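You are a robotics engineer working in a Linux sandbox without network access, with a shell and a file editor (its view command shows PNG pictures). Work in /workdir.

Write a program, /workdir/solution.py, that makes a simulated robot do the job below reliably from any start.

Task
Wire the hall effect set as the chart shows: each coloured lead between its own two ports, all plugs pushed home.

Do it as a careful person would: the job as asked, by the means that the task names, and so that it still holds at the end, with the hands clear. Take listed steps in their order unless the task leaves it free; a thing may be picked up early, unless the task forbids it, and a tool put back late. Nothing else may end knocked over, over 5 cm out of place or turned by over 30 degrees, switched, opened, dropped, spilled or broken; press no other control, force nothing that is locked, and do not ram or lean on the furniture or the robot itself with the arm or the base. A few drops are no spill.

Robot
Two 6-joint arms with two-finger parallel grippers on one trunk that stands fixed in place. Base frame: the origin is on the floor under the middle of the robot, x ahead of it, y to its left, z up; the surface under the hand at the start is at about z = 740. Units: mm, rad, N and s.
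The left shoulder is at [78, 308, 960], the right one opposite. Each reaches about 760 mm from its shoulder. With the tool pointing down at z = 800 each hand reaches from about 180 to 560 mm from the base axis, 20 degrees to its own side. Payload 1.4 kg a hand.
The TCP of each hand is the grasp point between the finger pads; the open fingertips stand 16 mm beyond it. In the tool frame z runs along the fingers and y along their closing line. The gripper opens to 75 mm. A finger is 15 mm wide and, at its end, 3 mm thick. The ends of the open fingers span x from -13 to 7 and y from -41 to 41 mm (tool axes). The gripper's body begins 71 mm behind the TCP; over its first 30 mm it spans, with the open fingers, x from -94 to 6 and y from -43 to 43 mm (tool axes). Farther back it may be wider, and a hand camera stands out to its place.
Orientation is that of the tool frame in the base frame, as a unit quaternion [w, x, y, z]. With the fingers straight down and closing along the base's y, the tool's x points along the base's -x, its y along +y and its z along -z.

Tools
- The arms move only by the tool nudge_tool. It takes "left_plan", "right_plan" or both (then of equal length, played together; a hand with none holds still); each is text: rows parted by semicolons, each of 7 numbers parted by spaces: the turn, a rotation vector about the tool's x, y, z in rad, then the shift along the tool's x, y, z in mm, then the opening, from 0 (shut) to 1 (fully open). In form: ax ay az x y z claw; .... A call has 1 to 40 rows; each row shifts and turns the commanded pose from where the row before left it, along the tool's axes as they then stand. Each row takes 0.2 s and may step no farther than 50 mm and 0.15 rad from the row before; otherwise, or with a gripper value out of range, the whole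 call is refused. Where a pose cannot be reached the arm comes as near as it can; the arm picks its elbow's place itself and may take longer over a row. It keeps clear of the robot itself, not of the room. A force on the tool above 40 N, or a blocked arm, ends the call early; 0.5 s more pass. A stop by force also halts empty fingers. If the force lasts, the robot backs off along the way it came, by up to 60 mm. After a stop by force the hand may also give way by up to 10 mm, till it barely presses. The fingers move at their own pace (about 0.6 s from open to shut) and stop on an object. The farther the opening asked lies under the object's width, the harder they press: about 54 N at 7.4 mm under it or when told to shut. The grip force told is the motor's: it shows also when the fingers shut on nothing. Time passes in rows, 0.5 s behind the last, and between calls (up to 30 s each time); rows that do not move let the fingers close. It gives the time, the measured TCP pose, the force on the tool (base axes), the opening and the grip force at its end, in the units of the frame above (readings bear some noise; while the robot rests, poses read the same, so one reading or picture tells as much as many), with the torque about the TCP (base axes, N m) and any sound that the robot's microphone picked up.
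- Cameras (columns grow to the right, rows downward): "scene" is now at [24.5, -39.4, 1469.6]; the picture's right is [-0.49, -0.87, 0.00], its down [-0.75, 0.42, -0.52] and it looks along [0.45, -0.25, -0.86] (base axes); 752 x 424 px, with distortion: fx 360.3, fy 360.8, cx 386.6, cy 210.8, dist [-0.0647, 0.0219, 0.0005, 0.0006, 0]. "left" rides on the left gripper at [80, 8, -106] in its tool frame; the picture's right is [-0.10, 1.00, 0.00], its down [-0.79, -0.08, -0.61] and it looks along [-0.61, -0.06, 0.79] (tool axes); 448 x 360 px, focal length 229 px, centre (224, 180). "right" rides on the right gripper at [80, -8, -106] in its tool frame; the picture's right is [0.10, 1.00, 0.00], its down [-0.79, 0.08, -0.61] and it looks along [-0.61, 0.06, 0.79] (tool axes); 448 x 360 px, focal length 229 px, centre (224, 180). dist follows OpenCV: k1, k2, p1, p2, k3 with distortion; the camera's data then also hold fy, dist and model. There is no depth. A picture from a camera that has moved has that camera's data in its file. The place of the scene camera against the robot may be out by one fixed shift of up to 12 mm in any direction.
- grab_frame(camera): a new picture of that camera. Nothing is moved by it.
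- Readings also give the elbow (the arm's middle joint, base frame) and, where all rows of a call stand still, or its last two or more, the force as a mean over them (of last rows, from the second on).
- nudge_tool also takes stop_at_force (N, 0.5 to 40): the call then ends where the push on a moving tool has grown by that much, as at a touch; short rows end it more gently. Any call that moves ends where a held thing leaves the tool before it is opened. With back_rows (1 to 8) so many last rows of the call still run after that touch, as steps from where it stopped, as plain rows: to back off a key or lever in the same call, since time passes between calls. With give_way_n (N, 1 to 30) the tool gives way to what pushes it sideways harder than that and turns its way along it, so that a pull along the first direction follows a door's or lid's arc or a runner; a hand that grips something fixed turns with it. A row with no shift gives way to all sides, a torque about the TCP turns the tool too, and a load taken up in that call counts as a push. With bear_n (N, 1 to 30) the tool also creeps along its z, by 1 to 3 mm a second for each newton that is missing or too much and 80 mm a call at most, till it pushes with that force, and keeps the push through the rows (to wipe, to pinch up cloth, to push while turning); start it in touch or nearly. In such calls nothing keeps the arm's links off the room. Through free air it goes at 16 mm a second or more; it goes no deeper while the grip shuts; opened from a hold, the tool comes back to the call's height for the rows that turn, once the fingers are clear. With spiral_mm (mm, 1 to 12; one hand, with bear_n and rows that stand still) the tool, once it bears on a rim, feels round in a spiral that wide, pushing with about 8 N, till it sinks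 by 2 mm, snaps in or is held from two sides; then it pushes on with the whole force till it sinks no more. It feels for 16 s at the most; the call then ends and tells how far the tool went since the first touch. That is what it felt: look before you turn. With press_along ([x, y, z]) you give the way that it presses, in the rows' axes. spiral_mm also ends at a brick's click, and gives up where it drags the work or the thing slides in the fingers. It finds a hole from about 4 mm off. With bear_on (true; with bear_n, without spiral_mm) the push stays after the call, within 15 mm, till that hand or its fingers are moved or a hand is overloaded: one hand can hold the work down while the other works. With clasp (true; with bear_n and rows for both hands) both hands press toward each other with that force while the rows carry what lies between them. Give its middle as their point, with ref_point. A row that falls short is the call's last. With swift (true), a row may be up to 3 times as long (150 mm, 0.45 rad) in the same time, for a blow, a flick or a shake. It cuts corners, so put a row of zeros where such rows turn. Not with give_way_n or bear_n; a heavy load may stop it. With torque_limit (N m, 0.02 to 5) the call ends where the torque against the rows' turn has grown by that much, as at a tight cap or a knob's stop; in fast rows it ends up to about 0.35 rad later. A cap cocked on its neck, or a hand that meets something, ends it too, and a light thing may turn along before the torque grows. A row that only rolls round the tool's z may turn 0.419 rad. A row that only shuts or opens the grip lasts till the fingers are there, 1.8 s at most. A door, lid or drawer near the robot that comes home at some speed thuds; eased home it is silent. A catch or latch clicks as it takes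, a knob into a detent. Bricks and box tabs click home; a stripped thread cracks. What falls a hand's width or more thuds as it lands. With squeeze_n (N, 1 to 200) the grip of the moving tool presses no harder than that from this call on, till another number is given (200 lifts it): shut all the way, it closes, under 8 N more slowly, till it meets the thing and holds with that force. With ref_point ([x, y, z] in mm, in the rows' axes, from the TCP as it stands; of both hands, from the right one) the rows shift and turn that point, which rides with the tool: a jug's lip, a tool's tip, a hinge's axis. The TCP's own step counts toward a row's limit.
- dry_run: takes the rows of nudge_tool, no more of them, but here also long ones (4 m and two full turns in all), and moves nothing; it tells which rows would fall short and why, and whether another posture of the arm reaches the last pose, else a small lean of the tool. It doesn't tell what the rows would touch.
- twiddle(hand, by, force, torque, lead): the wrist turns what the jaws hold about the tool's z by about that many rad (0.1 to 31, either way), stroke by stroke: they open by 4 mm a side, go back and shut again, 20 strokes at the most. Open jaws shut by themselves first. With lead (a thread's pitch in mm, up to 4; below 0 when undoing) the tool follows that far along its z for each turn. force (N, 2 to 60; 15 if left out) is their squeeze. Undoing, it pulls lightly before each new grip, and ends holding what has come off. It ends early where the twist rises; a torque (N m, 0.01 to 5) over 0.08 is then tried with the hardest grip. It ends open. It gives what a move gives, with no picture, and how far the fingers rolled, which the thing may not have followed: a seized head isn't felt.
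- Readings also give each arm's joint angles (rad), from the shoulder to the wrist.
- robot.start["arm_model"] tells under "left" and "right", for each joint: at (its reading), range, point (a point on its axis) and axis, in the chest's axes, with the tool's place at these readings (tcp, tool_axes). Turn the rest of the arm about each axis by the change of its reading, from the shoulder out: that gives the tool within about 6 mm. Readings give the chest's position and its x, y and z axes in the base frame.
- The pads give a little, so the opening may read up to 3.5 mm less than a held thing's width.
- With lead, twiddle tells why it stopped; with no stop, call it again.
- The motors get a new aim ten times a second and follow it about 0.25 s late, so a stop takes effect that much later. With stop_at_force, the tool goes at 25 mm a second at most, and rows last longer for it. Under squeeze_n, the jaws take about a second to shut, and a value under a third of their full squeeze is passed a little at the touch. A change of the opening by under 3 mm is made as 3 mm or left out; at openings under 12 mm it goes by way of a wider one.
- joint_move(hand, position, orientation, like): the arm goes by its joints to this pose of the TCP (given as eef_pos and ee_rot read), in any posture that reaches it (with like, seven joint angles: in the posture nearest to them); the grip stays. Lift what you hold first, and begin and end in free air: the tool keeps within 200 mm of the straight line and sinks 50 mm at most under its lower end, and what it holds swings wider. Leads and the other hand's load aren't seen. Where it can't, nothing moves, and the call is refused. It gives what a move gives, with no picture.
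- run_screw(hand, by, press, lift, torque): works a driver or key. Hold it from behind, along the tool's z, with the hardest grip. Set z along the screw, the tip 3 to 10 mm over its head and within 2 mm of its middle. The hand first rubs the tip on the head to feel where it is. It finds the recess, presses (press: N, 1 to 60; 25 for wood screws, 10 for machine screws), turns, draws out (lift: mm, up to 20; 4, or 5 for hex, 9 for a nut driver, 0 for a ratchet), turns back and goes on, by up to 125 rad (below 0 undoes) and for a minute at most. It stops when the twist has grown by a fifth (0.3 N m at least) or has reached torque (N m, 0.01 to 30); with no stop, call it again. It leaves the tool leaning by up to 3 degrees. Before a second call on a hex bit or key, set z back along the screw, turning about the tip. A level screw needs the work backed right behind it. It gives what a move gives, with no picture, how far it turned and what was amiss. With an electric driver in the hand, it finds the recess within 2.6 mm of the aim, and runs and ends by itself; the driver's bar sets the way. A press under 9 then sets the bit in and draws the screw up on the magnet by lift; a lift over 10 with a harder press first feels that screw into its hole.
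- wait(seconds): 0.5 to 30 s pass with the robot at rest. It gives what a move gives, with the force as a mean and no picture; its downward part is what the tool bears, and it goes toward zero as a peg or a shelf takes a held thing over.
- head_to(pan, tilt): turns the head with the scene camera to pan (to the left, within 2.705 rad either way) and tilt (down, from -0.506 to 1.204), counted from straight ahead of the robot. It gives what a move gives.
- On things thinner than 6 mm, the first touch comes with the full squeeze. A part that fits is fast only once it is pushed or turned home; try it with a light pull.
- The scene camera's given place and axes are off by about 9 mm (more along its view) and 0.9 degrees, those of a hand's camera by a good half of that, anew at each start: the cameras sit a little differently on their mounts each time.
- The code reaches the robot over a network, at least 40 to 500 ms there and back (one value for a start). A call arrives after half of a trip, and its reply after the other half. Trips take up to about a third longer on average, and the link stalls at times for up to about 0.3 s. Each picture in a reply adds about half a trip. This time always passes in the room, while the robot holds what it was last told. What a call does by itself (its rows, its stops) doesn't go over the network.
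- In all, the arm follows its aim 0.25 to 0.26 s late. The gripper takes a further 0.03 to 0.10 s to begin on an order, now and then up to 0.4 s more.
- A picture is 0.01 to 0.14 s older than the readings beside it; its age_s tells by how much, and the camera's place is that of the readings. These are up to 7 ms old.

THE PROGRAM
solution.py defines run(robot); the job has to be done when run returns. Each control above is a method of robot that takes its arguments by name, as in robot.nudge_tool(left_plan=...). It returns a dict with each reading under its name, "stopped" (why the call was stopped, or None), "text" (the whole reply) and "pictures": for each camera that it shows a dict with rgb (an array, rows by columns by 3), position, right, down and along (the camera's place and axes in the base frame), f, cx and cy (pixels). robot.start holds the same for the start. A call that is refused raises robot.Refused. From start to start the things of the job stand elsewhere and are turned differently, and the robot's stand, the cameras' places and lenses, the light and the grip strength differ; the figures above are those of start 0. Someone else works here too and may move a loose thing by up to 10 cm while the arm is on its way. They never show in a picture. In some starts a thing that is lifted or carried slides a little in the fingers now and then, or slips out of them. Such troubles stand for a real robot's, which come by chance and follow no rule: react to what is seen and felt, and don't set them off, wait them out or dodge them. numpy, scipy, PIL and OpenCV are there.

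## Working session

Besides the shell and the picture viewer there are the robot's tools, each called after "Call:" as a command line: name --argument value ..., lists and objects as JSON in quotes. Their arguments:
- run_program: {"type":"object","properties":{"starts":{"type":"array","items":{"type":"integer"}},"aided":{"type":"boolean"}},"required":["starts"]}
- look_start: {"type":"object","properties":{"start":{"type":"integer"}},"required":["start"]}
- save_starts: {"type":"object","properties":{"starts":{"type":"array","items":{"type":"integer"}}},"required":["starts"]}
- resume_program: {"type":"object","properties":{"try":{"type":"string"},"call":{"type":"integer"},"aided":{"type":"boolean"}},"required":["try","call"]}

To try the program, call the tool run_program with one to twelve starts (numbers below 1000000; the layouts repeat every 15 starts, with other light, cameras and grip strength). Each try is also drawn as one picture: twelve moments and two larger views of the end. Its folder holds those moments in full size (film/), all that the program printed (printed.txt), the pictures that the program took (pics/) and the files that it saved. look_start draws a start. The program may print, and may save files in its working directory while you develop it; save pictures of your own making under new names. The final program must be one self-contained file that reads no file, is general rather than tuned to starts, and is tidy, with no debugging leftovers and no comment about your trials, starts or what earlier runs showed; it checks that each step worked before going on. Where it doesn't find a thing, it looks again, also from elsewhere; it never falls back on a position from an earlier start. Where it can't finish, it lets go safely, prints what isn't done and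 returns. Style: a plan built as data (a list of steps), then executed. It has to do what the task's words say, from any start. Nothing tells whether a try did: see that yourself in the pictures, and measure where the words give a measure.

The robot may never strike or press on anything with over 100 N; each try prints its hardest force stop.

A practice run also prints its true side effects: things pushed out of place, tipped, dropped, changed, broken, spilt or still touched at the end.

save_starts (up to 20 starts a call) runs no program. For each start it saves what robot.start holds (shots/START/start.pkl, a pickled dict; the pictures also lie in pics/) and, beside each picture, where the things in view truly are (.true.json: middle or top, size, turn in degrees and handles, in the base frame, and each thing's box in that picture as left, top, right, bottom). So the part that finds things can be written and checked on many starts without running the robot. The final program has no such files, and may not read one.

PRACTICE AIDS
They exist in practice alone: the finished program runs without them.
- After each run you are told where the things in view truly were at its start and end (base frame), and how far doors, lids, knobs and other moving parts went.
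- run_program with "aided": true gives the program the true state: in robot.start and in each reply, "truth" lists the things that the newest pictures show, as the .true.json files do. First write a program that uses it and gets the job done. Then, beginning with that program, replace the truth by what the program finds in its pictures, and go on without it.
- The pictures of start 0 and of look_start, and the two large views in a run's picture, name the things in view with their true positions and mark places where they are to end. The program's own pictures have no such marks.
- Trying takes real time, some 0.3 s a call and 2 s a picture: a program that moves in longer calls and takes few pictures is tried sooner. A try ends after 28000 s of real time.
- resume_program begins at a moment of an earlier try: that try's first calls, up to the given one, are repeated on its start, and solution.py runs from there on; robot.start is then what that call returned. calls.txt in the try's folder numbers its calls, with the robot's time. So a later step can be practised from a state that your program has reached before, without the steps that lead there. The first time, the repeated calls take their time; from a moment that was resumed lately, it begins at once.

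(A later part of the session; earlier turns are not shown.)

```bash
cd /workdir && cat src/d_plugs.py
```

```text
# ---------------------------------------------------------------- leads and plugs in pictures

# A plug's frame has its origin in the middle of the sleeve and its x axis toward the pin.
SLEEVE_RADIUS, SLEEVE_END, PIN_TIP, BOOT_END = 5.5, 15.0, 31.0, -25.0
CORD_RADIUS, CORD_LENGTH, CORD_STEP = 2.0, 350.0, 5.0
HUES = {"red": (2, 0.95), "yellow": (50, 1.0), "green": (132, 0.48), "blue": (-138, 0.78)}   # degrees, strength
COLOURS = [*HUES, "white", "black"]


def plain_ground(rgb, mask, window):
    """The colour of the plain surface that fills most of the mask, with its shading but without thin things on it."""
    overall = np.median(rgb[mask] if mask.any() else rgb.reshape(-1, 3), axis=0)
    local = cv2.medianBlur(np.where(mask[..., None], rgb, overall).astype(np.uint8), window).astype(np.float32)
    return np.maximum(cv2.blur(local, (window // 3, window // 3)), 0.3 * overall + 1).astype(np.float32)


def chroma(rgb, hue):
    """How far the colours go toward a hue (in degrees), and how far aside from it."""
    a, b = rgb[..., 0] - (rgb[..., 1] + rgb[..., 2]) / 2, (rgb[..., 1] - rgb[..., 2]) * 0.866
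    cos, sin = math.cos(math.radians(hue)), math.sin(math.radians(hue))
    return a * cos + b * sin, np.abs(b * cos - a * sin)


def colour_shares(rgb, ground):
    """For each lead colour, how much of each pixel has it (0 to 1), against a grey ground."""
    ratio = rgb / ground
    light = ratio.mean(axis=-1)
    shares = {}
    for colour, (hue, strength) in HUES.items():
        toward, aside = chroma(ratio, hue)
        shares[colour] = (toward - 1.7 * np.maximum(aside - 0.04, 0) - 0.08) / (0.7 * strength)
    tint = np.hypot(*chroma(ratio, 0))
    brightest = np.clip(255 / ground.mean(axis=-1) - 1, 0.18, 0.6)
    shares["white"] = (ratio.min(axis=-1) - 1.05) / (0.65 * brightest) - np.maximum(tint - 0.25 * light, 0) * 4
    shares["black"] = (0.72 - light) / 0.32 - np.maximum(tint - 0.1, 0) * 6
    return {colour: np.clip(share, 0, 1).astype(np.float32) for colour, share in shares.items()}


def table_mask(view, hidden=0.0):
    """Where a picture shows the table in front of the boxes and beside them."""
    boxes = outline_mask(view, [grid([-1, BOX_DEPTH], [-ROW_END, ROW_END], [0, BOX_HEIGHT])])
    rows, columns = np.indices(view.grey.shape)
    rays = view.rays(np.stack([columns, rows], axis=-1))
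    reach = view.frame[0, 3] + rays[..., 0] * view.frame[2, 3] / np.maximum(-rays[..., 2], 1e-3)
    return (rays[..., 2] < -0.1) & (reach < BOX_DEPTH) & (boxes + hidden == 0)


def table_shares(view, window, hidden=0.0):
    """The colour shares of what lies on the table; not a number elsewhere."""
    on_table = table_mask(view, hidden)
    shares = colour_shares(view.rgb, plain_ground(view.rgb, on_table, window))
    return {colour: np.where(on_table, share, np.nan) for colour, share in shares.items()}


def mat_mask(view, white):
    """Where a scene picture shows the mat, which ends at pale strips of table or at the robot's dark stand."""
    corners = np.array([[60, MAT_END, 0], [MAT_FRONT, MAT_END, 0], [MAT_FRONT, -MAT_END, 0], [60, -MAT_END, 0]])
    border = np.fmax(white, view.grey < 0.75 * np.median(view.grey[np.isfinite(white)]))
    along, shifts = np.linspace(0, 1, 40)[:, None], grid(*[np.arange(-30, 61, 2.0)] * 2)[..., None, None]
    table = view.on_plane(np.indices(white.shape)[::-1].transpose(1, 2, 0), np.zeros(3), UP)
    inside = np.ones(white.shape, bool)
    for start, end in zip(corners, corners[1:]):
        inward = unit(np.cross(UP, end - start))
        lines = start + along * (end - start) + inward * (shifts[:, 0] * (1 - along) + shifts[:, 1] * along)
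        on, beside = (sample(border, view.project(lines + inward * step)) for step in (0, 6))
        scores = (on - beside).mean(axis=1)
        first, *_, last = lines[scores.argmax()] if scores.max() > 0.3 else (start, end)
        inside &= (table - first) @ unit(np.cross(UP, last - first)) > 6
    return inside


def read_chart(view):
    """The two ports of each colour, from the row of twelve dots on the chart behind the boxes; None if unclear."""
    slots = np.array([0, 1, 2, 4, 5, 6, 7, 8, 9, 11, 12, 13.0])
    upright = plane_grid(np.array([220.0, 330, 380]), -LEFT, -UP, np.arange(0, 660, 2.0), np.arange(0, 310, 2.0))
    sheet = sample(view.rgb, view.project(upright))
    middle = sheet[30:130, 90:240].reshape(-1, 3)
    paper = np.median(middle[middle.sum(axis=1) >= np.median(middle.sum(axis=1))], axis=0)
    shares = colour_shares(sheet, paper + 1)
    inked = [colour for colour in COLOURS if colour != "white"]
    dots = np.stack([cv2.GaussianBlur(shares[colour], (0, 0), 2.0) for colour in inked], axis=-1)
    spots = np.vstack([peaks(dots[..., k], 0.3, 7)[:10, ::-1] for k in range(len(inked))]).astype(float)
    lines = [a + (slots - first)[:, None] * (b - a) / apart
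             for a, b in itertools.permutations(spots, 2) for apart in range(4, 14)
             if 12 < (b[0] - a[0]) / apart < 20 and abs(b[1] - a[1]) < 0.12 * (b[0] - a[0])
             for first in slots if first + apart in slots]
    if not lines:
        return None
    values = np.stack([sample(dots[..., k].copy(), np.array(lines)) for k in range(len(inked))], axis=-1)
    best = values[np.sort(values, axis=1)[:, -2:].sum(axis=(1, 2)).argmax()]
    names = [inked[ink.argmax()] if ink.max() > 0.3 else "white" for ink in best]
    chart = {colour: [port for port, name in enumerate(names) if name == colour] for colour in COLOURS}
    return chart if all(len(ports) == 2 for ports in chart.values()) else None


def plug_probes(eyes, slack):
    """Points inside and outside a plug's outline, in its frame, for cameras at eyes (in that frame).

    Gives the points (cameras by points by 3) and, for each, its part of the outline and its sign.
    """
    distance = np.linalg.norm(eyes, axis=1, keepdims=True)
    across = np.linalg.norm(eyes[:, 1:], axis=1, keepdims=True)
    toward = eyes * [0, 1, 1] / across
    side = np.cross([1.0, 0, 0], toward)
    stretch = slack * distance / across
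    behind = np.where(eyes[:, :1] < 0, 1.0, -1.0)
    points, parts, signs = [], [], []

    def add(part, sign, along, aside, raised=0.0):
        points.append(np.array([1.0, 0, 0]) * along + side * aside + toward * raised)
        parts.append(part)
        signs.append(sign)

    for way in (-1, 1):
        for along in (-12, -6, 0, 6, 12):
            add("side", 1, along, way * (SLEEVE_RADIUS - slack))
            add("side", -1, along, way * (SLEEVE_RADIUS + slack))
            add("core", 1, along, way * 1.5)
        for aside in (2.6, 3.6):
            rim = behind * math.sqrt(SLEEVE_RADIUS ** 2 - aside ** 2)
            add("front", 1, SLEEVE_END - stretch, way * aside, rim)
            add("front", -1, SLEEVE_END + stretch, way * aside, rim)
        for along in (20, 26):
            add("ahead", -1, along + stretch, way * 3.2, behind * 4)
        for along, radius in ((-19, 3.9), (-23, 3.1)):
            add("boot", 1, along, way * max(radius - slack, 0))
            add("boot", -1, along, way * (radius + slack), -behind * 2)
    for along in (36, 42):
        add("ahead", -1, along + stretch, 0)
    for along in (-27, -31):
        add("cord", 1, along, 0)
    return np.stack(points, axis=1), np.array(parts), np.array(signs)


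PART_WEIGHTS = {"side": 0.3, "core": 0.22, "front": 0.2, "boot": 0.16, "cord": 0.12, "ahead": 0.25}


def plug_scores(view, share, origins, rotations, slack):
    """How well plugs at these poses fit a colour's share of the picture; 1 is a perfect fit."""
    eyes = np.einsum("nij,ni->nj", rotations, view.frame[:3, 3] - origins)
    probes, parts, signs = plug_probes(eyes, slack)
    values = sample(share, view.project(origins[:, None] + probes @ rotations.transpose(0, 2, 1)), np.nan)
    values = np.where(np.isnan(values), 0.3, values)
    weights = np.array([sign * PART_WEIGHTS[part] / np.sum((parts == part) & (signs == sign))
                        for part, sign in zip(parts, signs)])
    return values @ weights


def trace_cord(view, share, start, yaw, length):
    """Points, CORD_STEP apart, along the cord that leaves a point of the table in a direction, as far as it is seen."""
    paths, yaws, scores, seen = np.array([[[*start[:2], CORD_RADIUS]]]), np.array([yaw]), np.zeros(1), np.ones((1, 1))
    for _ in range(int(length / CORD_STEP)):
        parents, bends = grid(np.arange(len(paths)), np.linspace(-0.6, 0.6, 9)).T
        parents = parents.astype(int)
        yaws = yaws[parents] + bends
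        ends = paths[parents, -1] + yaw_rotations(yaws)[:, :, 0] * CORD_STEP
        values = np.minimum(np.nan_to_num(sample(share, view.project(ends), np.nan), nan=0.25), 0.8)
        values *= (ends[:, 0] < -12) | (np.abs(ends[:, 1]) > ROW_END + 12)
        again = np.linalg.norm(paths[parents, :-4] - ends[:, None], axis=2) < 5
        scores = scores[parents] + values * ~again.any(axis=1) - 1.5 * bends ** 2
        order = np.argsort(-scores)
        cells = np.round(np.c_[ends[order, :2] / 2, yaws[order] / 0.25])
        kept = order[np.sort(np.unique(cells, axis=0, return_index=True)[1])[:80]]
        paths = np.concatenate([paths[parents[kept]], ends[kept, None]], axis=1)
        yaws, scores, seen = yaws[kept], scores[kept], np.c_[seen[parents[kept]], values[kept]]
    return paths[0, :np.cumsum(seen[0] - 0.35).argmax() + 1]


class Plug:
    """A plug as seen lying on the table."""

    name, radius, lead = "plug", SLEEVE_RADIUS, 0.0
    widths = (8.0, 11.6)          # what the opening reads with it held

    def __init__(self, colour, position, yaw, score=1.0):
        self.colour, self.position, self.yaw, self.score = colour, np.asarray(position, float), wrap(yaw), score
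        self.frame = level_pose(*position, yaw)

    def __repr__(self):
        x, y, _ = self.position
        return f"{self.colour} {self.name} at {x:.0f}, {y:.0f}, turned {math.degrees(self.yaw):.0f}"

    def at(self, position):
        """The same piece at another place of the table."""
        moved = copy.copy(self)
        Plug.__init__(moved, self.colour, [*position[:2], self.radius], self.yaw, self.score)
        return moved

    def plug(self):
        """The plug that lies at this piece."""
        return self

    def cord(self, view, share, length):
        return trace_cord(view, share, apply(self.frame, AHEAD * BOOT_END), self.yaw + math.pi, length)

    def seen_in(self, view, share):
        """The same plug as a closer picture shows it; None if it is not there."""
        x, y, _ = self.position
        found = find_plugs(view, share, self.colour, table_area(x - 45, x + 45, y - 45, y + 45), 4, self.yaw)
        near = [plug for plug in found if plug.score > 0.55 and abs(wrap(plug.yaw - self.yaw)) < 0.6]
        return min(near, key=lambda plug: np.linalg.norm(plug.position - self.position), default=None)

    def laid(self, place):
        """Where it lies when the plug lies at a place."""
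        return place


class Cord(Plug):
    """A straight bit of cord on the table, headed toward its loose plug, whose middle is lead mm further along."""

    name, radius, widths = "cord", CORD_RADIUS, (0.45, 4.6)

    def __init__(self, colour, position, yaw, score, lead):
        super().__init__(colour, position, yaw, score)
        self.lead, self.trail = lead, 0.9 * min(lead, 130)

    def plug(self):
        return Plug(self.colour, self.position + heading(self.yaw) * self.trail, self.yaw)

    def seen_in(self, view, share):
        asides, turns = grid(np.arange(-20, 21.0), np.arange(-0.6, 0.61, 0.1)).T
        middles = apply(self.frame, LEFT * asides[:, None])
        rotations = yaw_rotations(self.yaw + turns)
        probes = grid(np.arange(-12, 13, 4.0), [-5, -0.7, 0.7, 5], [0]) @ rotations.transpose(0, 2, 1)
        values = np.nan_to_num(sample(share, view.project(middles[:, None] + probes))).reshape(len(turns), -1, 4)
        scores = values.mean(axis=1) @ [-0.5, 0.5, 0.5, -0.5]
        best = (scores - np.abs(asides) / 70 - np.abs(turns) / 5).argmax()
        cord = Cord(self.colour, middles[best], self.yaw + turns[best], scores[best], self.lead)
        return cord if cord.score > 0.5 else None

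    def laid(self, place):
        return Cord(self.colour, place.position - heading(place.yaw) * self.trail, place.yaw, 1.0, self.lead)


def fit_lying_plug(view, share, colour, position, yaws, span):
    """The best fitting plug within span mm of a position, from rough to fine."""
    pixel = np.linalg.norm(position - view.frame[:3, 3]) / view.focal[0]
    steps = np.linspace(-1, 1, 5)
    for fine in (0, 1, 2, 3):
        slack = max(0.9 * pixel, (2.6, 1.8, 1.2, 0.9)[fine])
        tries = grid(steps * span, steps * span * (0.6 if fine else 0.5), yaws)
        rotations = yaw_rotations(tries[:, 2])
        origins = position + rotations[:, :, 0] * tries[:, :1] + rotations[:, :, 1] * tries[:, 1:2]
        scores = plug_scores(view, share, origins, rotations, slack)
        best = scores.argmax()
        position, yaw = origins[best], tries[best, 2]
        yaws, span = yaw + steps * (0.16, 0.08, 0.04, 0.0)[fine], (3.6, 1.8, 0.9, 0.0)[fine]
    score = plug_scores(view, share, position[None], yaw_rotations(np.array([yaw])), max(1.2 * pixel, 1.8))[0]
    return Plug(colour, position, yaw, float(score))


def find_plugs(view, share, colour, area, most, likely_yaw=None):
    """Plugs of one colour that lie in an area of the table, the best fit first; the cord tells which end is which."""
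    flat = np.nan_to_num(sample(share, view.project(area)))
    disc = cv2.getStructuringElement(cv2.MORPH_ELLIPSE, (11, 11)).astype(np.float32)
    thick = cv2.filter2D(flat, -1, disc / disc.sum())
    stout = cv2.GaussianBlur(np.maximum(thick - 0.45, 0), (0, 0), 5) * (thick > 0.45)
    stout *= cv2.blur(flat, (41, 41)) < 0.7

    def merit(plug):
        expected = 0 if likely_yaw is None else math.cos(plug.yaw - likely_yaw)
        return plug.score + 0.025 * len(plug.cord(view, share, 50)) + 0.08 * expected

    plugs = []
    for row, column in peaks(stout, 0.02, 13)[:most]:
        plug = fit_lying_plug(view, share, colour, area[row, column], np.radians(np.arange(0, 360, 12.0)), 7.0)
        if plug.score > 0.3:
            reversed_yaws = plug.yaw + math.pi + np.linspace(-0.2, 0.2, 3)
            plugs += [plug, fit_lying_plug(view, share, colour, plug.position, reversed_yaws, 10.0)]
    kept = []
    for plug in sorted(plugs, key=merit, reverse=True):
        offsets = [apply(inverse(better.frame), plug.position) for better in kept]
        if all(abs(along) > 30 or abs(aside) > 8 for along, aside, _ in offsets):
            kept.append(plug)
    return kept


def table_area(x_from, x_to, y_from, y_to):
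    """Points 1 mm apart at the height of a lying plug's axis."""
    return plane_grid(UP * SLEEVE_RADIUS, LEFT, AHEAD, np.arange(y_from, y_to), np.arange(x_from, x_to))


def clutter(view, shares, piece, points, slop):
    """How much of other things, shadows aside, lies at a grid of points in the frame of a plug or cord."""
    pixels = view.project(apply(piece.frame, points))
    seen = {colour: np.nan_to_num(sample(share, pixels)) for colour, share in shares.items()}
    beyond = np.abs(points[..., 1]) - piece.radius
    seen[piece.colour] *= beyond > 2 * slop
    patches, _ = ndimage.label(seen["black"] > 0.6)
    sizes = np.bincount(patches[beyond > 3 * slop], minlength=patches.max() + 1)
    seen["black"] *= (patches > 0) & (sizes[patches] > 10)
    return np.clip(np.max(list(seen.values()), axis=0) * 2 - 0.5, 0, 1)


# The edges of a held plug: place along it, radius, degrees to both sides of its top, weight, whether on its outline.
HELD_EDGES = [(14.5, 5.4, (7, 25, 43, 60), 1.6, 1), (11, 5.4, (90,), 0.2, 1), (-15, 5.4, (10, 35, 60), 0.3, 0),
              (-15, 5.4, (90, 110, 130), 0.3, 1), (-20, 3.5, (100,), 0.12, 1), (-23, 3.1, (100,), 0.12, 1),
              (-25, 2.9, (100, 130), 0.3, 1), (-25, 2.9, (12, 40), 0.2, 0), (-30, 1.9, (90,), 0.5, 1)]


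def likeness(ratio, colour):
    """How like a lead's colour each pixel is, in light or shade; ratio is the picture over the table's colour."""
    if colour not in HUES:
        return np.log(ratio.min(axis=-1) + 0.1) if colour == "white" else -np.log(ratio.max(axis=-1) + 0.1)
    toward, aside = chroma(ratio / (ratio.mean(axis=-1, keepdims=True) + 0.15), HUES[colour][0])
    return np.clip((toward - aside) / HUES[colour][1], 0, 1.5)


def fit_held_plug(view, ground, colour, held):
    """The pose in the tool frame, near held, at which a plug fits the picture of its hand, and how well it fits."""
    along, radius, angle, weight, outline = np.array([
        (x, r, math.radians(way * a), w / len(angles), on)
        for x, r, angles, w, on in HELD_EDGES for a in angles for way in (-1, 1)]).T
    inner, outer = (np.c_[along, (radius + d) * np.sin(angle), (radius + d) * np.cos(angle)] for d in (-0.72, 0.72))
    beyond = grid([-28, -32], [-4, 4], [0])
    if colour != "black":
        beyond = np.vstack([grid([SLEEVE_END], [-3, 0, 3], [8, 10.5]), beyond])
    by_light = (outline == 0) | ((along > 14) & (colour not in HUES))
    like, light = likeness(view.rgb / ground, colour), np.log(view.grey + 15)
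    share = colour_shares(view.rgb, ground)[colour]
    sight = unit(-apply(inverse(held), view.frame[:3, 3]) * [1, 0, 1])
    ways = np.array([np.cross(sight, LEFT), sight, LEFT])
    tries = grid(np.arange(-9, 9.1, 0.75), [0], [-0.5, 0.5], np.arange(-0.45, 0.37, 0.03), [0])
    for span in (1, 1, 0.5, 0.25, 0):
        rotations = np.array([turn([0, -pitch, yaw]) for pitch, yaw in tries[:, 3:]])
        origins = (tries[:, :3] @ ways)[:, None]
        inside, outside, clear = (view.project(apply(held, origins + points @ rotations.transpose(0, 2, 1)))
                                  for points in (inner, outer, beyond))
        edges = np.abs(sample(light, inside) - sample(light, outside))
        steps = np.where(by_light, edges, sample(like, inside) - sample(like, outside))
        fits = ((0.55 * steps / (np.abs(steps) + 0.4) + 0.45 * edges / (edges + 0.4)) @ weight / weight.sum()
                - 0.04 * sample(share, clear).sum(axis=1))
        best = (fits - 0.02 * np.log1p((tries / [1.5, 3, 0.8, 0.04, 0.04]) ** 2).sum(axis=1)).argmax()
        found = held @ pose(tries[best, :3] @ ways, rotations[best])
        tries = tries[best] + grid(*[[-span, 0, span]] * 5) * [0.6, 3, 0.6, 0.03, 0.06]
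    return found, fits[best]


# The edges of a plug seen from its side: their points (along, aside, toward the camera), the way out of it, weight.
SIDE_EDGES = [(grid([-12, -9, -6, -3], [5.5], [0]), LEFT, 0.5), (grid([0, 3, 6, 9], [5.5], [0]), LEFT, 0.5),
              (grid([-15], [4.4, 4.9], [0]), -AHEAD, 1.0), (grid([-15], [0.8, 2.4], [5.2]), -AHEAD, 0.5),
              (grid([15], [3, 4.3], [4]), AHEAD, 0.5), (grid([-25], [2.5], [0]), -AHEAD, 0.3),
              (np.array([[-18, 3.75, 0], [-20, 3.5, 0], [-22, 3.25, 0]]), LEFT, 0.3)]


def standing_out(view, port):
    """How far the plug in a port stands out from home, in a picture from over the row; None if it is unclear."""
    side = unit(np.cross(view.frame[:3, 3] - PORTS[port], AHEAD))
    outs, fits = np.arange(-6, 15, 0.2), 0.0
    middles = plane_grid(PORTS[port] - AHEAD * SLEEVE_END, -AHEAD, side, outs, np.arange(-9, 9, 0.3))[:, :, None]
    for (points, outward, weight), way in itertools.product(SIDE_EDGES, (-1, 1)):
        axes = np.array([AHEAD, side * way, np.cross(AHEAD, side)])
        inside, outside = (sample(view.rgb, view.project(middles + (points + outward * d) @ axes)) for d in (-0.7, 0.7))
        contrast = (inside - outside) / (inside + outside + 40).mean(axis=-1, keepdims=True)
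        step = np.linalg.norm(contrast.mean(axis=2), axis=-1)
        fits = fits + weight * step / (step + 0.25) / (2 * sum(weight for *_, weight in SIDE_EDGES))
    row, column = np.unravel_index(fits.argmax(), fits.shape)
    clear = fits.max() > max(0.33, 0.045 + fits[:, np.abs(outs - outs[column]) > 2.6].max())
    return outs[column] + 0.2 * peak_offset(fits, row, column)[1] if clear else None


class Survey:
    """What a scene picture shows of the leads."""

    def __init__(self, view):
        self.view, self.shares = view, table_shares(view, 15)
        beyond = ~mat_mask(view, self.shares["white"])
        self.shares["white"][beyond] = self.shares["black"][beyond] = np.nan
        pixels = view.project(table_area(-340, 0, -420, 420)[::4, ::4])
        self.maps = {colour: np.nan_to_num(sample(cv2.dilate(np.nan_to_num(share), np.ones((2, 2))), pixels)) > 0.45
                     for colour, share in self.shares.items()}

    def plugs(self, colour):
        """The loose plugs of a colour, the surest first; beyond the mat only bright ones whose cord is seen."""
        share = self.shares[colour]

        def is_loose(plug):
            x, y, _ = plug.position
            off_boxes = max(x + 20, apply(plug.frame, AHEAD * PIN_TIP)[0] - 3) < 0 or abs(y) > ROW_END
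            return off_boxes and (abs(y) < MAT_END - 10 or len(plug.cord(self.view, share, 100)) > 18)

        found = find_plugs(self.view, share, colour, table_area(MAT_FRONT - 20, 60, -MAT_END - 80, MAT_END + 80), 10)
        return [plug for plug in found if plug.score > 0.5 and is_loose(plug)]

    def cords(self, colour, plugs, anchors):
        """Straight bits of a lead's cord, traced from its loose plugs and, less surely, from the port that holds it."""
        share = self.shares[colour]
        traces = [(plug.cord(self.view, share, 200), -BOOT_END, 0.7) for plug in plugs]
        for anchor in anchors:
            start = self.view.on_plane(self.view.project(anchor), np.zeros(3), UP)
            points = trace_cord(self.view, share, start, math.pi, CORD_LENGTH)
            traces.append((points[:15:-1], CORD_LENGTH - BOOT_END - len(points) * CORD_STEP, 0.3))
        found = []
        for points, lead, trust in traces:
            for k in range(3, len(points) - 3, 2):
                before, after = (math.atan2(*(points[n] - points[n + 3])[1::-1]) for n in (k - 3, k))
                bend, to_plug = wrap(after - before), lead + k * CORD_STEP
                if abs(bend) < 0.6 and 55 <= to_plug <= 240:
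                    found.append(Cord(colour, points[k], before + bend / 2, trust - abs(bend) / 2, to_plug))
        return found

    def touches(self, colour, others):
        """Whether a lead crosses or lies against one of the other colours."""
        near = ndimage.binary_dilation(self.maps[colour], iterations=2)
        return any((near & self.maps[other])[4:-8].sum() > 1 for other in others)

    def in_front_of(self, port):
        """How much each colour shows right in front of a port; black and white are lost there, and get a guess."""
        steps = np.arange(-12, 13.0)
        rgb = sample(self.view.rgb, self.view.project(PORTS[port] + grid([-3], steps, steps)))
        shares = colour_shares(rgb, np.median(self.view.rgb[table_mask(self.view)], axis=0))
        return {colour: share.max() - np.median(share) if colour in HUES else 0.3 for colour, share in shares.items()}

    def crowding(self, colour, points):
        """How thickly the other leads lie about these points of the table."""
        others = np.any([cells for name, cells in self.maps.items() if name != colour], axis=0).astype(np.float32)
        return sample(cv2.GaussianBlur(others, (0, 0), 3.2), (points[..., 1::-1] + [420, 340]) / 4, 1.0)
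```

```bash
cd /workdir && cat src/e_arm.py
```

```text
# ---------------------------------------------------------------- the arms

JOINTS = [0, 1, 3, 4, 5, 6]                                            # places of the real joints in the readings
STIFFNESS = np.array([80e3, 80e3, 80e3, 10e3, 10e3, 10e3])             # N mm / rad
FRICTION_LAG = np.array([0.007, 0.026, 0.019, 0.026, 0.018, 0.016])    # first guess of what a joint trails by
JOINT_TOLERANCE = np.array([0.0008, 0.001, 0.001, 0.002, 0.002, 0.006])
JOINT_MARGIN = np.array([0.1, 0.1, 0.1, 0.14, 0.14, 0.16])
STRAIGHT_ELBOW = 0.62                                                  # the elbow is kept more bent than this
ASTRAY = 8.0                                                           # more than friction keeps the tool off its goal
FULL_OPENING = 75.0
OFFSET, GAIN, PLAY, LOCAL, MOUNT, BENCH = (slice(k, k + 6) for k in range(0, 36, 6))
ERROR_SPREAD = np.r_[[0.025, 0.04, 0.04, 0.06, 0.06, 0.06], [0.025] * 6, [0.0015] * 6,
                     [0.002, 0.0015, 0.0015, 0.003, 0.003, 0.003],
                     [4, 4, 4, 0.007, 0.007, 0.007], [22, 18, 3, 0.001, 0.001, 0.018]]


class Trouble(Exception):
    """A step did not work out; the message says what was seen or felt."""


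class Chain:
    """Kinematics of one arm in the base frame."""

    def __init__(self, model, chest):
        self.axes = np.array([unit(model["axis"][j]) for j in JOINTS])
        self.points = np.array([model["point"][j] for j in JOINTS]) + chest
        self.zero = np.array([model["at"][j] for j in JOINTS])
        u, _, vt = np.linalg.svd(np.array(model["tool_axes"]).T)
        self.tool = pose(np.array(model["tcp"]) + chest, u @ vt)
        self.low, self.high = np.array([model["range"][j] for j in JOINTS]).T

    def frames(self, q):
        """Tool pose, joint axes and points on them."""
        rotation, shift = np.eye(3), np.zeros(3)
        axes, points = np.empty((6, 3)), np.empty((6, 3))
        for j in range(6):
            axes[j], points[j] = rotation @ self.axes[j], rotation @ self.points[j] + shift
            rotation = rotation @ turn(self.axes[j] * (q[j] - self.zero[j]))
            shift = points[j] - rotation @ self.points[j]
        return pose(shift, rotation) @ self.tool, axes, points

    def forward(self, q):
        return self.frames(q)[0]

    def jacobian(self, q):
        tool, axes, points = self.frames(q)
        return tool, np.vstack([np.cross(axes, tool[:3, 3] - points).T, axes.T])

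    def solve(self, target, q):
        """Joint angles for a pose, in the posture of q; None where they would come near a limit."""
        q = np.array(q, float)
        for _ in range(18):
            tool, jacobian = self.jacobian(q)
            step = np.linalg.lstsq(jacobian, difference(target, tool), rcond=None)[0]
            size = np.abs(step).max()
            q += step * min(1.0, 0.5 / max(size, 1e-9))
            q[2] = max(q[2], STRAIGHT_ELBOW)
            if size < 1e-4:
                return q if np.all((q > self.low + JOINT_MARGIN) & (q < self.high - JOINT_MARGIN)) else None
        return None


class Calibration:
    """A Kalman filter over what makes an arm's readings differ from where it is on the bench.

    Each joint has an offset, a gain error, some play, and a local error that fades as the arm travels.
    """

    def __init__(self, chain, camera, middle):
        self.chain, self.camera, self.middle = chain, camera, middle
        self.bench = np.eye(4)
        self.errors = np.zeros(len(ERROR_SPREAD))
        self.errors[PLAY] = 0.002
        self.doubt = np.diag(ERROR_SPREAD ** 2)

    def joints(self, errors, q, taken_up):
        return q + errors[OFFSET] + errors[LOCAL] + errors[GAIN] * (q - self.middle) - errors[PLAY] * taken_up

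    def reading(self, joints, taken_up):
        errors = self.errors
        scaled = joints - errors[OFFSET] - errors[LOCAL] + errors[GAIN] * self.middle + errors[PLAY] * taken_up
        return scaled / (1 + errors[GAIN])

    def bench_pose(self, errors):
        return self.bench @ small_pose(errors[BENCH])

    def tool(self, errors, q, taken_up):
        return inverse(self.bench_pose(errors)) @ self.chain.forward(self.joints(errors, q, taken_up))

    def mount(self, errors):
        return self.camera @ small_pose(errors[MOUNT])

    def travel(self, angle):
        kept = np.ones(len(self.errors))
        kept[LOCAL] = math.exp(-angle / 0.5)
        self.errors = self.errors * kept
        self.doubt = self.doubt * np.outer(kept, kept) + np.diag(ERROR_SPREAD ** 2 * (1 - kept ** 2))

    def spread(self, measure):
        """Standard deviations of a function of the errors."""
        root = np.linalg.cholesky(self.doubt)
        value = measure(self.errors)
        return np.linalg.norm([(measure(self.errors + 0.01 * column) - value) * 100 for column in root.T], axis=0)

    def learn(self, misfit, limit=5.0):
        """Takes in a measurement, given as its misfit in standard deviations, unless it belies what is known."""
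        root = np.linalg.cholesky(self.doubt)
        fit = least_squares(lambda z: np.r_[z, misfit(self.errors + root @ z)], np.zeros(len(root)),
                            method="lm", max_nfev=400)
        count = len(fit.fun) - len(root)
        if 2 * fit.cost > limit ** 2 + 2 * count:
            return False
        self.errors = self.errors + root @ fit.x
        self.doubt = root @ np.linalg.inv(fit.jac.T @ fit.jac) @ root.T
        return True


class Arm:
    """One arm, steered in the bench frame, with its errors and its friction made up for joint by joint."""

    def __init__(self, robot, side):
        self.robot, self.side, self.outward = robot, side, 1 if side == "left" else -1
        self.chain = Chain(robot.start["arm_model"][side], np.round(robot.start["chest position"]))
        self.sounds, self.sockets, self.other = [], {}, None
        self.read(robot.start)
        self.command, self.opening = self.q.copy(), FULL_OPENING
        self.lag = {1: FRICTION_LAG.copy(), -1: -FRICTION_LAG}
        at_work = pose([430, self.outward * 170, 800], hand_rotation(0, 0.5))
        out_of_view = pose([230, self.outward * 480, 980], hand_rotation(self.outward * 0.6, 0))
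        self.middle = self.chain.solve(at_work, [0.3, 0.4, 1.9, 0.4, 1.6, 0])
        self.parked = self.chain.solve(out_of_view, self.middle)
        camera = inverse(self.chain.forward(self.q)) @ camera_pose(robot.start["pictures"][side])
        self.calibration = Calibration(self.chain, camera, self.middle)

    # where the arm is

    def read(self, reply):
        """Takes in the readings; the tool's pose is read more finely than the joints, so it refines them."""
        self.reply = reply
        self.sounds += [line for line in reply["text"].splitlines() if line.startswith("heard")]
        q = np.array(reply[self.side + "_joint angles"])[JOINTS]
        tool, jacobian = self.chain.jacobian(q)
        read = pose(reply[self.side + "_eef_pos"], from_quaternion(reply[self.side + "_ee_rot"]))
        weights = np.array([10, 10, 10, 1000, 1000, 1000.0])
        rows = np.vstack([jacobian * weights[:, None], np.eye(6) * 1200])
        self.q = q + np.linalg.lstsq(rows, np.r_[difference(read, tool) * weights, np.zeros(6)], rcond=None)[0]
        self.width = reply[self.side + "_grip_width"]

    @property
    def taken_up(self):
        """To which side each joint's play is taken up."""
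        return np.clip((self.command - self.q) / FRICTION_LAG * 2, -1, 1)

    @property
    def joints(self):
        return self.calibration.joints(self.calibration.errors, self.q, self.taken_up)

    @property
    def tool(self):
        return self.calibration.tool(self.calibration.errors, self.q, self.taken_up)

    @property
    def mount(self):
        return self.calibration.mount(self.calibration.errors)

    @property
    def bench(self):
        return self.calibration.bench_pose(self.calibration.errors)

    def solve(self, tool, near=None):
        return self.chain.solve(self.bench @ tool, self.middle if near is None else near)

    # commands

    def rows(self, commands, longest=1.0):
        """Rows of nudge_tool that lead the commanded pose through these joint angles."""
        rows, last = [], self.chain.forward(self.command)
        for command in commands:
            start, goal = last, self.chain.forward(command)
            step = difference(goal, start) / longest
            count = max(1, math.ceil(max(np.linalg.norm(step[:3]) / 48, np.linalg.norm(step[3:]) / 0.145)))
            for k in range(1, count + 1):
                following = between(start, goal, k / count)
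                local = inverse(last) @ following
                numbers = [*turn_vector(local[:3, :3]), *local[:3, 3], self.opening / FULL_OPENING]
                rows.append(" ".join(f"{n:.6f}" for n in numbers))
                last = following
        return rows

    def play(self, commands):
        """Runs the commands; where the robot cuts them short, takes up its command anew and raises Trouble."""
        commands = [np.clip(c, self.chain.low + 0.005, self.chain.high - 0.005) for c in commands]
        rows, before = self.rows(commands), self.q
        for first in range(0, len(rows), 40):
            self.read(self.robot.nudge_tool(**{self.side + "_plan": ";".join(rows[first:first + 40])}))
            lines = self.reply["text"].splitlines()
            amiss = self.reply["stopped"] or next((line for line in lines if "out of reach" in line), None)
            if amiss:
                self.hold_here()
                raise Trouble(f"{self.side} arm: {amiss}")
        self.command = commands[-1]
        self.calibration.travel(np.linalg.norm(self.q - before))

    def has_heard(self, word):
        return any(word in sound for sound in self.sounds)

    def hold_here(self):
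        """Makes the pose where the arm is its commanded pose; the robot does the same to the other arm."""
        tool = self.chain.forward(self.q)
        self.command = self.q.copy()
        try:
            self.read(self.robot.joint_move(hand=self.side, position=[float(v) for v in tool[:3, 3]],
                                            orientation=to_quaternion(tool[:3, :3]),
                                            like=self.reply[self.side + "_joint angles"]))
        except self.robot.Refused as refusal:
            print(f"{self.side} arm: {refusal}")
        self.other.read(self.reply)
        self.other.command = self.other.q.copy()

    def lead(self, path):
        """Commands that make the joints follow a path, each ahead of it by its lag, and the way each goes last."""
        commands, command, expected, ways = [], self.command.copy(), self.joints, np.zeros(6, int)
        for joints in path:
            moving = np.abs(joints - expected) > JOINT_TOLERANCE
            ways = np.where(moving, np.sign(joints - expected), ways)
            command = np.where(moving, self.command_for(joints, ways), command)
            expected = np.where(moving, joints, expected)
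            commands.append(command)
        return commands, ways

    def command_for(self, joints, ways):
        return self.calibration.reading(joints, ways) + np.where(ways > 0, self.lag[1], self.lag[-1]) * np.abs(ways)

    def follow(self, path, rest=1):
        """Follows a path of joint angles; at rest, it goes again if it is astray, or else learns the lags anew."""
        before = self.q
        commands, ways = self.lead(path)
        self.play(commands + commands[-1:] * rest)
        off = difference(self.chain.forward(self.joints), self.chain.forward(path[-1]))[:3]
        if rest and np.linalg.norm(off) > ASTRAY:
            self.hold_here()
            self.play(self.lead(self.timed([self.joints, path[-1]], 100.0))[0])
        elif rest:
            second_half = path[-1] - path[len(path) // 2]
            for way in (1, -1):
                seen = way * np.clip(way * (self.command - self.q), 0.3 * FRICTION_LAG, 2 * FRICTION_LAG)
                moved = (ways == way) & (way * (self.q - before) > 0.004) & (way * second_half >= 0)
                self.lag[way] = np.where(moved, 0.4 * self.lag[way] + 0.6 * seen, self.lag[way])

    def route(self, waypoints, start=None):
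        """Joint angles along straight lines through waypoints (poses or joint angles); None if one is out of reach."""
        path = [self.joints if start is None else start]
        for waypoint in waypoints:
            first, last = path[-1], waypoint if waypoint.ndim == 1 else self.solve(waypoint)
            if last is None:
                return None
            ends = self.chain.forward(first), self.chain.forward(last)
            count = math.ceil(np.linalg.norm(difference(*ends)[:3]) / 70)
            for share in np.arange(1, count) / max(count, 1):
                plain = first + (last - first) * share
                on_line = pose(between(*ends, share)[:3, 3], self.chain.forward(plain)[:3, :3])
                straight = self.chain.solve(on_line, plain)
                path.append(plain if straight is None or np.abs(straight - plain).max() > 0.6 else straight)
            path.append(last)

    def timed(self, path, speed):
        """A path cut into rows, eased in and out; speed is the top speed in mm a second."""
        tools = [self.chain.forward(joints) for joints in path]
        steps = [difference(b, a) for a, b in zip(tools, tools[1:])]
        lengths = np.r_[0, np.cumsum([max(np.linalg.norm(s[:3]), 330 * np.linalg.norm(s[3:]), 1e-6) for s in steps])]
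        count = math.ceil(lengths[-1] / (speed * 0.2)) + 2
        pace = np.minimum(np.minimum(np.arange(1, count + 1) / 2, np.arange(count, 0, -1) / 3), 1)
        along = np.cumsum(pace) / pace.sum() * lengths[-1]
        return np.stack([np.interp(along, lengths, angles) for angles in np.transpose(path)], axis=1)

    def move(self, *waypoints, speed=220.0, rest=1):
        path = self.route(waypoints)
        if path is None:
            raise Trouble(f"{self.side} arm cannot reach {np.round(waypoints[-1][:3, 3])}")
        self.follow(self.timed(path, speed), rest)

    def can_move(self, *waypoints):
        """Whether the waypoints are in reach, with the arm clear of the robot itself."""
        path = self.route(waypoints)
        if path is None:
            return False
        stride = math.ceil(len(path) / 30)
        rows = self.rows([self.calibration.reading(joints, 0) for joints in [*path[1::stride], path[-1]]], 20)
        return "fall short" not in self.robot.dry_run(**{self.side + "_plan": ";".join(rows)})["text"]

    def press(self, tools, way, force, point):
        """Goes through poses against a contact at a point of the tool, pushing with force N along way."""
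        way, joints, ways, commands = self.bench[:3, :3] @ way, self.joints, self.taken_up, []
        for tool in tools:
            last, joints = joints, self.solve(tool, joints)
            if joints is None:
                raise Trouble(f"{self.side} arm is at the end of its reach")
            frame, jacobian = self.chain.jacobian(joints)
            motion = np.linalg.solve(jacobian, np.r_[way, 0, 0, 0]) + (joints - last if commands else 0)
            ways = np.where(np.abs(motion) > 2e-4, np.sign(motion), ways)
            load = jacobian.T @ np.r_[way, np.cross(frame[:3, :3] @ point, way)] * force / STIFFNESS
            commands.append(self.command_for(joints, ways) + load)
        self.play(commands * 2 if len(commands) == 1 else commands)

    def relax(self):
        """Eases off any push."""
        self.play([self.command + (self.q - self.command) * share for share in (0.4, 0.75, 1.0)])

    def grip(self, opening):
        """Works the fingers; a jolt as they meet something halts them, so then they are told again."""
        self.opening = opening
        try:
            self.play([self.command] * 2)
        except Trouble:
            self.play([self.command] * 2)

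    def learn_table(self, q, taken_up):
        """Refines the calibration by readings at which the fingertips stood on the table."""
        calibration = self.calibration
        calibration.learn(lambda errors: apply(calibration.tool(errors, q, taken_up), BETWEEN_TIPS)[2:] / 1.2, 3.0)

    # looking

    def look(self, open_ports, empty=True):
        """A picture of the hand's camera in the bench frame and where the hand hides it; refines the calibration."""
        view = View(self.robot.grab_frame(camera=self.side)["pictures"][self.side], self.mount)
        if empty:
            self.learn_fingertips(view)
        hidden = hand_mask(view.moved(self.mount), self.width)
        self.sockets = self.learn_sockets(view, hidden, open_ports)
        return view.moved(self.camera(self.calibration.errors)), hidden

    def camera(self, errors):
        return self.calibration.tool(errors, self.q, self.taken_up) @ self.calibration.mount(errors)

    def learn_fingertips(self, view):
        """Refines the camera's pose on the tool by the fingertips in its picture."""
        def expected(errors, points):
            return view.moved(self.calibration.mount(errors)).project(points)

        spread = self.calibration.spread(lambda errors: expected(errors, FINGER_TIP)).max()
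        tips = find_fingertips(view, self.width, int(min(4 + 3 * spread, 22)))
        points, pixels = np.array([on_finger(FINGER_TIP, self.width, way) for way in tips]), list(tips.values())
        if tips:
            self.calibration.learn(lambda errors: (expected(errors, points) - pixels).ravel() / 0.7)

    def learn_sockets(self, view, hidden, open_ports):
        """Refines the calibration by the open sockets in a picture; gives the pixels of those that it has used."""
        calibration = self.calibration
        view = view.moved(self.camera(calibration.errors))
        ahead = view.frame[:3, 3] * [0, 1, 0] + UP * PORT_HEIGHT
        doubt = 0.015 + 3.5 * calibration.spread(lambda errors: unit(apply(inverse(self.camera(errors)), ahead))).max()
        steps = int(calibration.spread(lambda errors: self.camera(errors)[:1, 3])[0] / 7)
        sockets = max((find_sockets(view.moved(shifted(view.frame, AHEAD * 17 * step)), hidden, open_ports, doubt)
                       for step in sorted(range(-steps, steps + 1), key=abs)), key=len)
        ports, pixels = list(sockets), list(sockets.values())

        def misfit(errors):
            return (view.moved(self.camera(errors)).project(PORTS[ports]) - pixels).ravel() / 0.6

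        if doubt < 0.12:
            enough = len(ports) >= (1 if doubt < 0.06 else 2)
        else:
            enough = len(ports) >= 4 and len(set(ON_STAGE[ports])) == 2
        return sockets if enough and calibration.learn(misfit) else {}
```

```bash
cd /workdir && cat src/a_geometry.py; cat off.py t4.py ed.py; ls runs | tail -30
```

```text
"""Wires the hall effect set: each coloured lead between the two ports that the chart shows for it.

The scene camera finds the boxes, the chart and the loose plugs. Each arm calibrates itself on the sockets with its
own camera. A tangled lead is first lifted clear of the others. Each plug is then taken from the table, brought to its
port, felt into the hole and pushed until it snaps in. In the end the hands' cameras check that all plugs are home.
Units are mm, rad and N.
"""

import collections
import contextlib
import copy
import itertools
import math

import cv2
import numpy as np
from scipy import ndimage
from scipy.optimize import least_squares

# ---------------------------------------------------------------- geometry


def turn(vector):
    """Rotation matrix of a rotation vector."""
    return cv2.Rodrigues(np.asarray(vector, float))[0]


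def turn_vector(matrix):
    """Rotation vector of a rotation matrix (turns below half a circle)."""
    skew = np.array([matrix[2, 1] - matrix[1, 2], matrix[0, 2] - matrix[2, 0], matrix[1, 0] - matrix[0, 1]]) / 2
    size = np.linalg.norm(skew)
    return skew * (math.atan2(size, (np.trace(matrix) - 1) / 2) / size if size > 1e-12 else 1.0)


def pose(position, rotation=None):
    result = np.eye(4)
    result[:3, 3] = position
    if rotation is not None:
        result[:3, :3] = rotation
    return result


def inverse(frame):
    return pose(-frame[:3, :3].T @ frame[:3, 3], frame[:3, :3].T)


def apply(frame, points):
    return np.asarray(points, float) @ frame[:3, :3].T + frame[:3, 3]


def shifted(frame, shift):
    return pose(frame[:3, 3] + shift, frame[:3, :3])


def small_pose(six):
    return pose(six[:3], turn(six[3:]))


def difference(to, start):
    """Shift and turn, in base axes, that lead from one pose to another."""
    return np.r_[to[:3, 3] - start[:3, 3], turn_vector(to[:3, :3] @ start[:3, :3].T)]


def between(start, to, share):
    step = difference(to, start) * share
    return pose(start[:3, 3] + step[:3], turn(step[3:]) @ start[:3, :3])


def unit(vector):
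    return np.asarray(vector, float) / np.linalg.norm(vector)


def heading(yaw):
    return np.array([math.cos(yaw), math.sin(yaw), 0.0])


def wrap(angle):
    return (angle + math.pi) % (2 * math.pi) - math.pi


def hand_rotation(yaw, tilt):
    """Fingers down, leaning by tilt toward the heading yaw, and closing across it."""
    return turn([0, 0, yaw]) @ turn([0, -tilt, 0]) @ np.diag([-1.0, 1.0, -1.0])


def yaw_rotations(yaws):
    cos, sin, zero = np.cos(yaws), np.sin(yaws), np.zeros_like(yaws)
    return np.stack([cos, -sin, zero, sin, cos, zero, zero, zero, zero + 1], axis=-1).reshape(-1, 3, 3)


def grid(*axes):
    return np.stack(np.meshgrid(*axes, indexing="ij"), axis=-1).reshape(-1, len(axes))


def from_quaternion(quaternion):
    w, *vector = unit(quaternion)
    size = np.linalg.norm(vector)
    return turn(np.array(vector) / max(size, 1e-12) * 2 * math.atan2(size, w))


def to_quaternion(matrix):
    vector = cv2.Rodrigues(matrix)[0].ravel()
    angle = np.linalg.norm(vector)
    return [math.cos(angle / 2), *(float(v) for v in vector / max(angle, 1e-12) * math.sin(angle / 2))]
# off.py 035_109:313:blue:filled,ports[:freed] ... : offline planning on a saved scene picture with nominal arms
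from pv import *
import time
def mkjob(run,n,filled=()):
    s=run.split('_')[1]; p=f'shots/{s}/start.pkl'
    st=pickle.load(open(p if os.path.exists(p) else f'shots/{int(s)%15}/start.pkl','rb'))
    class R:
        start=st; Refused=ValueError
        def dry_run(self,**k): return {'text':''}
    job=Job(R()); view,b=scene(run,n); job.bench=b
    job.chart={'green':[0,3],'red':[1,4],'black':[2,6],'yellow':[5,9],'blue':[7,10],'white':[8,11]}
    for a in job.arms: a.calibration.bench=b; a.q=a.parked.copy(); a.command=a.q.copy()
    job.filled=set(filled); job.scene_views=lambda: iter([(view,b)])
    return job,view
def show(acts): return [(f.__name__,f'{g.arm.side} {g.piece} lead {g.piece.lead} tilt {g.tilt} back {g.backward} risk {g.risk:.1f} cost {g.cost:.1f}' if isinstance(g,Grip) else (g[0][:3,3].round() if isinstance(g,list) else g)) for f,g in acts]
if __name__=='__main__':
  for a in sys.argv[1:]:
    run,n,colour,filled,*freed=a.split(':'); job,view=mkjob(run,n,[int(p) for p in filled.split(',') if p]); t=time.time()
    if freed: job.freed.add(colour)
    print(a,job.bench[:2,3],[p for p in job.survey(colour) if not p.lead])
    G=job.grips(job.survey(colour))
    for g,p in job.deliveries(G,job.open_ports(colour))[:3]: print('   direct',show([(job.pick,g)]),p)
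    try: print('   ->',show(job.next_actions(colour)),f'{time.time()-t:.1f}s')
    except Trouble as e: print(e)
from off import *
for r in sorted(glob.glob('runs/035_*')+glob.glob('runs/031_*')):
    run=r[5:].replace('start',''); ns=sorted(int(os.path.basename(p).split('_')[0]) for p in glob.glob(r+'/pics/*_scene.png'))
    job,v=mkjob(run,ns[2]); S=Survey(v); t=time.time(); P={c:S.plugs(c)[:2] for c in COLOURS}; t1=time.time()
    order=best_order(P,job.chart,[])
    s=''
    for k,c in enumerate(order):
        cov=covering(np.array([p.position for p in P[c]]).reshape(-1,3),[job.chart[o] for o in order[:k]])
        s+=f" {c[:5]}({','.join('%.0f/%.0f'%tuple(p.position[:2]) for p in P[c])})"+('' if not cov.any() else str(cov.round(1)))
    print(run,int(run[4:])%15,s)
def edit(path, *pairs):
    s = open(path).read()
    for old, new in zip(pairs[::2], pairs[1::2]):
        assert s.count(old) == 1, (path, s.count(old), old)
        s = s.replace(old, new)
    open(path, 'w').write(s)
031_start85
031_start86
031_start87
032_start79
033_start79
034_start88
034_start89
034_start90
034_start91
034_start92
034_start93
034_start94
034_start95
034_start96
034_start97
034_start98
034_start99
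035_start100
035_start101
035_start102
035_start103
035_start104
035_start105
035_start106
035_start107
035_start108
035_start109
035_start110
035_start111
036_start105
```

```bash
cd /workdir && ls runs/036_start105 && tail -20 runs/036_start105/printed.txt; cat green.py; python3 green.py 035; ls -la v | tail -5
```

```text
calls.txt
film
film.png
pics
printed.txt
solution.py
left_grip_width: 23.4
left_gripper_force: 0.0
left_joint angles: [-0.782, 0.091, 0.0, 1.745, 1.339, 1.552, -0.134]
left_elbow: [91.1, 330.9, 1223.0]
right_eef_pos: [436.3, 6.6, 965.7]
right_ee_rot: [0.384, -0.357, 0.846, 0.095]
right_force: [-0.5, -0.6, 3.5]
right_moment: [-0.13, 0.11, -0.05]
right_grip_width: 0.0
right_gripper_force: 38.8
right_joint angles: [0.71, 0.284, 0.0, 1.73, 0.314, 1.62, -0.112]
right_elbow: [131.1, -239.0, 1212.9]
right joints allow a turn about the tool's z of: [2.094, -1.92]
chest position: [-0.2, -0.0, 959.9]
chest axes: [[1.0, -0.0002, 0.0002], [0.0002, 1.0, 0.0], [-0.0002, 0.0, 1.0]]
head pan, tilt: [-0.178, 0.92]
heard: thud
stops so far: 17, the hardest at 40 N
stopped in row 21 (right hand): the arm was blocked; the commanded pose is now the measured one
[{'name': 'white lead', 'centre': [620.0, -32.0, 844.0], 'corners': [[679.0, -52.0, 819.0], [519.0, -5.0, 808.0], [519.0, -5.0, 808.0], [672.0, -82.0, 841.0]], 'top_z': 896.0}, {'name': 'white plug', 'centre': [502.0, -2.0, 788.0], 'size': [11.0, 11.0, 56.0], 'yaw': -142.0, 'tilt': 41, 'foot_top_z': [762.0, 814.0]}, {'name': 'white plug', 'centre': [578.0, 22.0, 901.0], 'size': [11.0, 11.0, 56.0], 'yaw': -141.0, 'tilt': 101, 'foot_top_z': [888.0, 914.0]}]
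# green.py NNN : for each run the last left-hand inspection pictures of GUARD and SHIELD, and the end frame
import glob, sys, json, cv2, numpy as np
rows = []
for run in sorted(glob.glob('runs/%s_*' % sys.argv[1]), key=lambda r: int(r.split('start')[1])):
    pics = sorted(glob.glob(run + '/pics/*_left.json'), key=lambda p: int(p.split('/')[-1].split('_')[0]))
    insp = []
    for p in pics:
        j = json.load(open(p)); j = j.get('camera', j)
        if abs(j['right'][0]) > 0.8 and j['along'][2] < -0.3: insp.append((p, j['position'][1]))
    last = insp[-1][1]
    def widest(group):
        top = max(y for _, y in group[-3:]); return [p for p, y in group[-3:] if y > top - 6][-1]
    a, b = widest([e for e in insp if e[1] - last > 110]), widest([e for e in insp if abs(e[1] - last) < 60])
    tiles = []
    for p in (a, b):
        im = cv2.imread(p[:-4] + 'png'); im = (255 * (im / 255.) ** .6).astype(np.uint8)
        tiles.append(cv2.resize(im[0:170, 50:210], None, fx=1.3, fy=1.3, interpolation=cv2.INTER_CUBIC))
    t = np.hstack(tiles); cv2.putText(t, run[5:], (2, 14), 0, .5, (0, 255, 255), 1); rows.append(t)
while len(rows) % 3: rows.append(rows[0] * 0)
cv2.imwrite('v/a.png', np.vstack([np.hstack(rows[k:k + 3]) for k in range(0, len(rows), 3)]))
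-rw-r--r--  1 agent agent  829146 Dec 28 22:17 c.png
-rw-r--r--  1 agent agent 1880390 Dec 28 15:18 m0.png
-rw-r--r--  1 agent agent 2122510 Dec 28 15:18 m1.png
-rw-r--r--  1 agent agent 2027466 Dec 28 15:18 m2.png
-rw-r--r--  1 agent agent 1904723 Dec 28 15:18 m3.png
```

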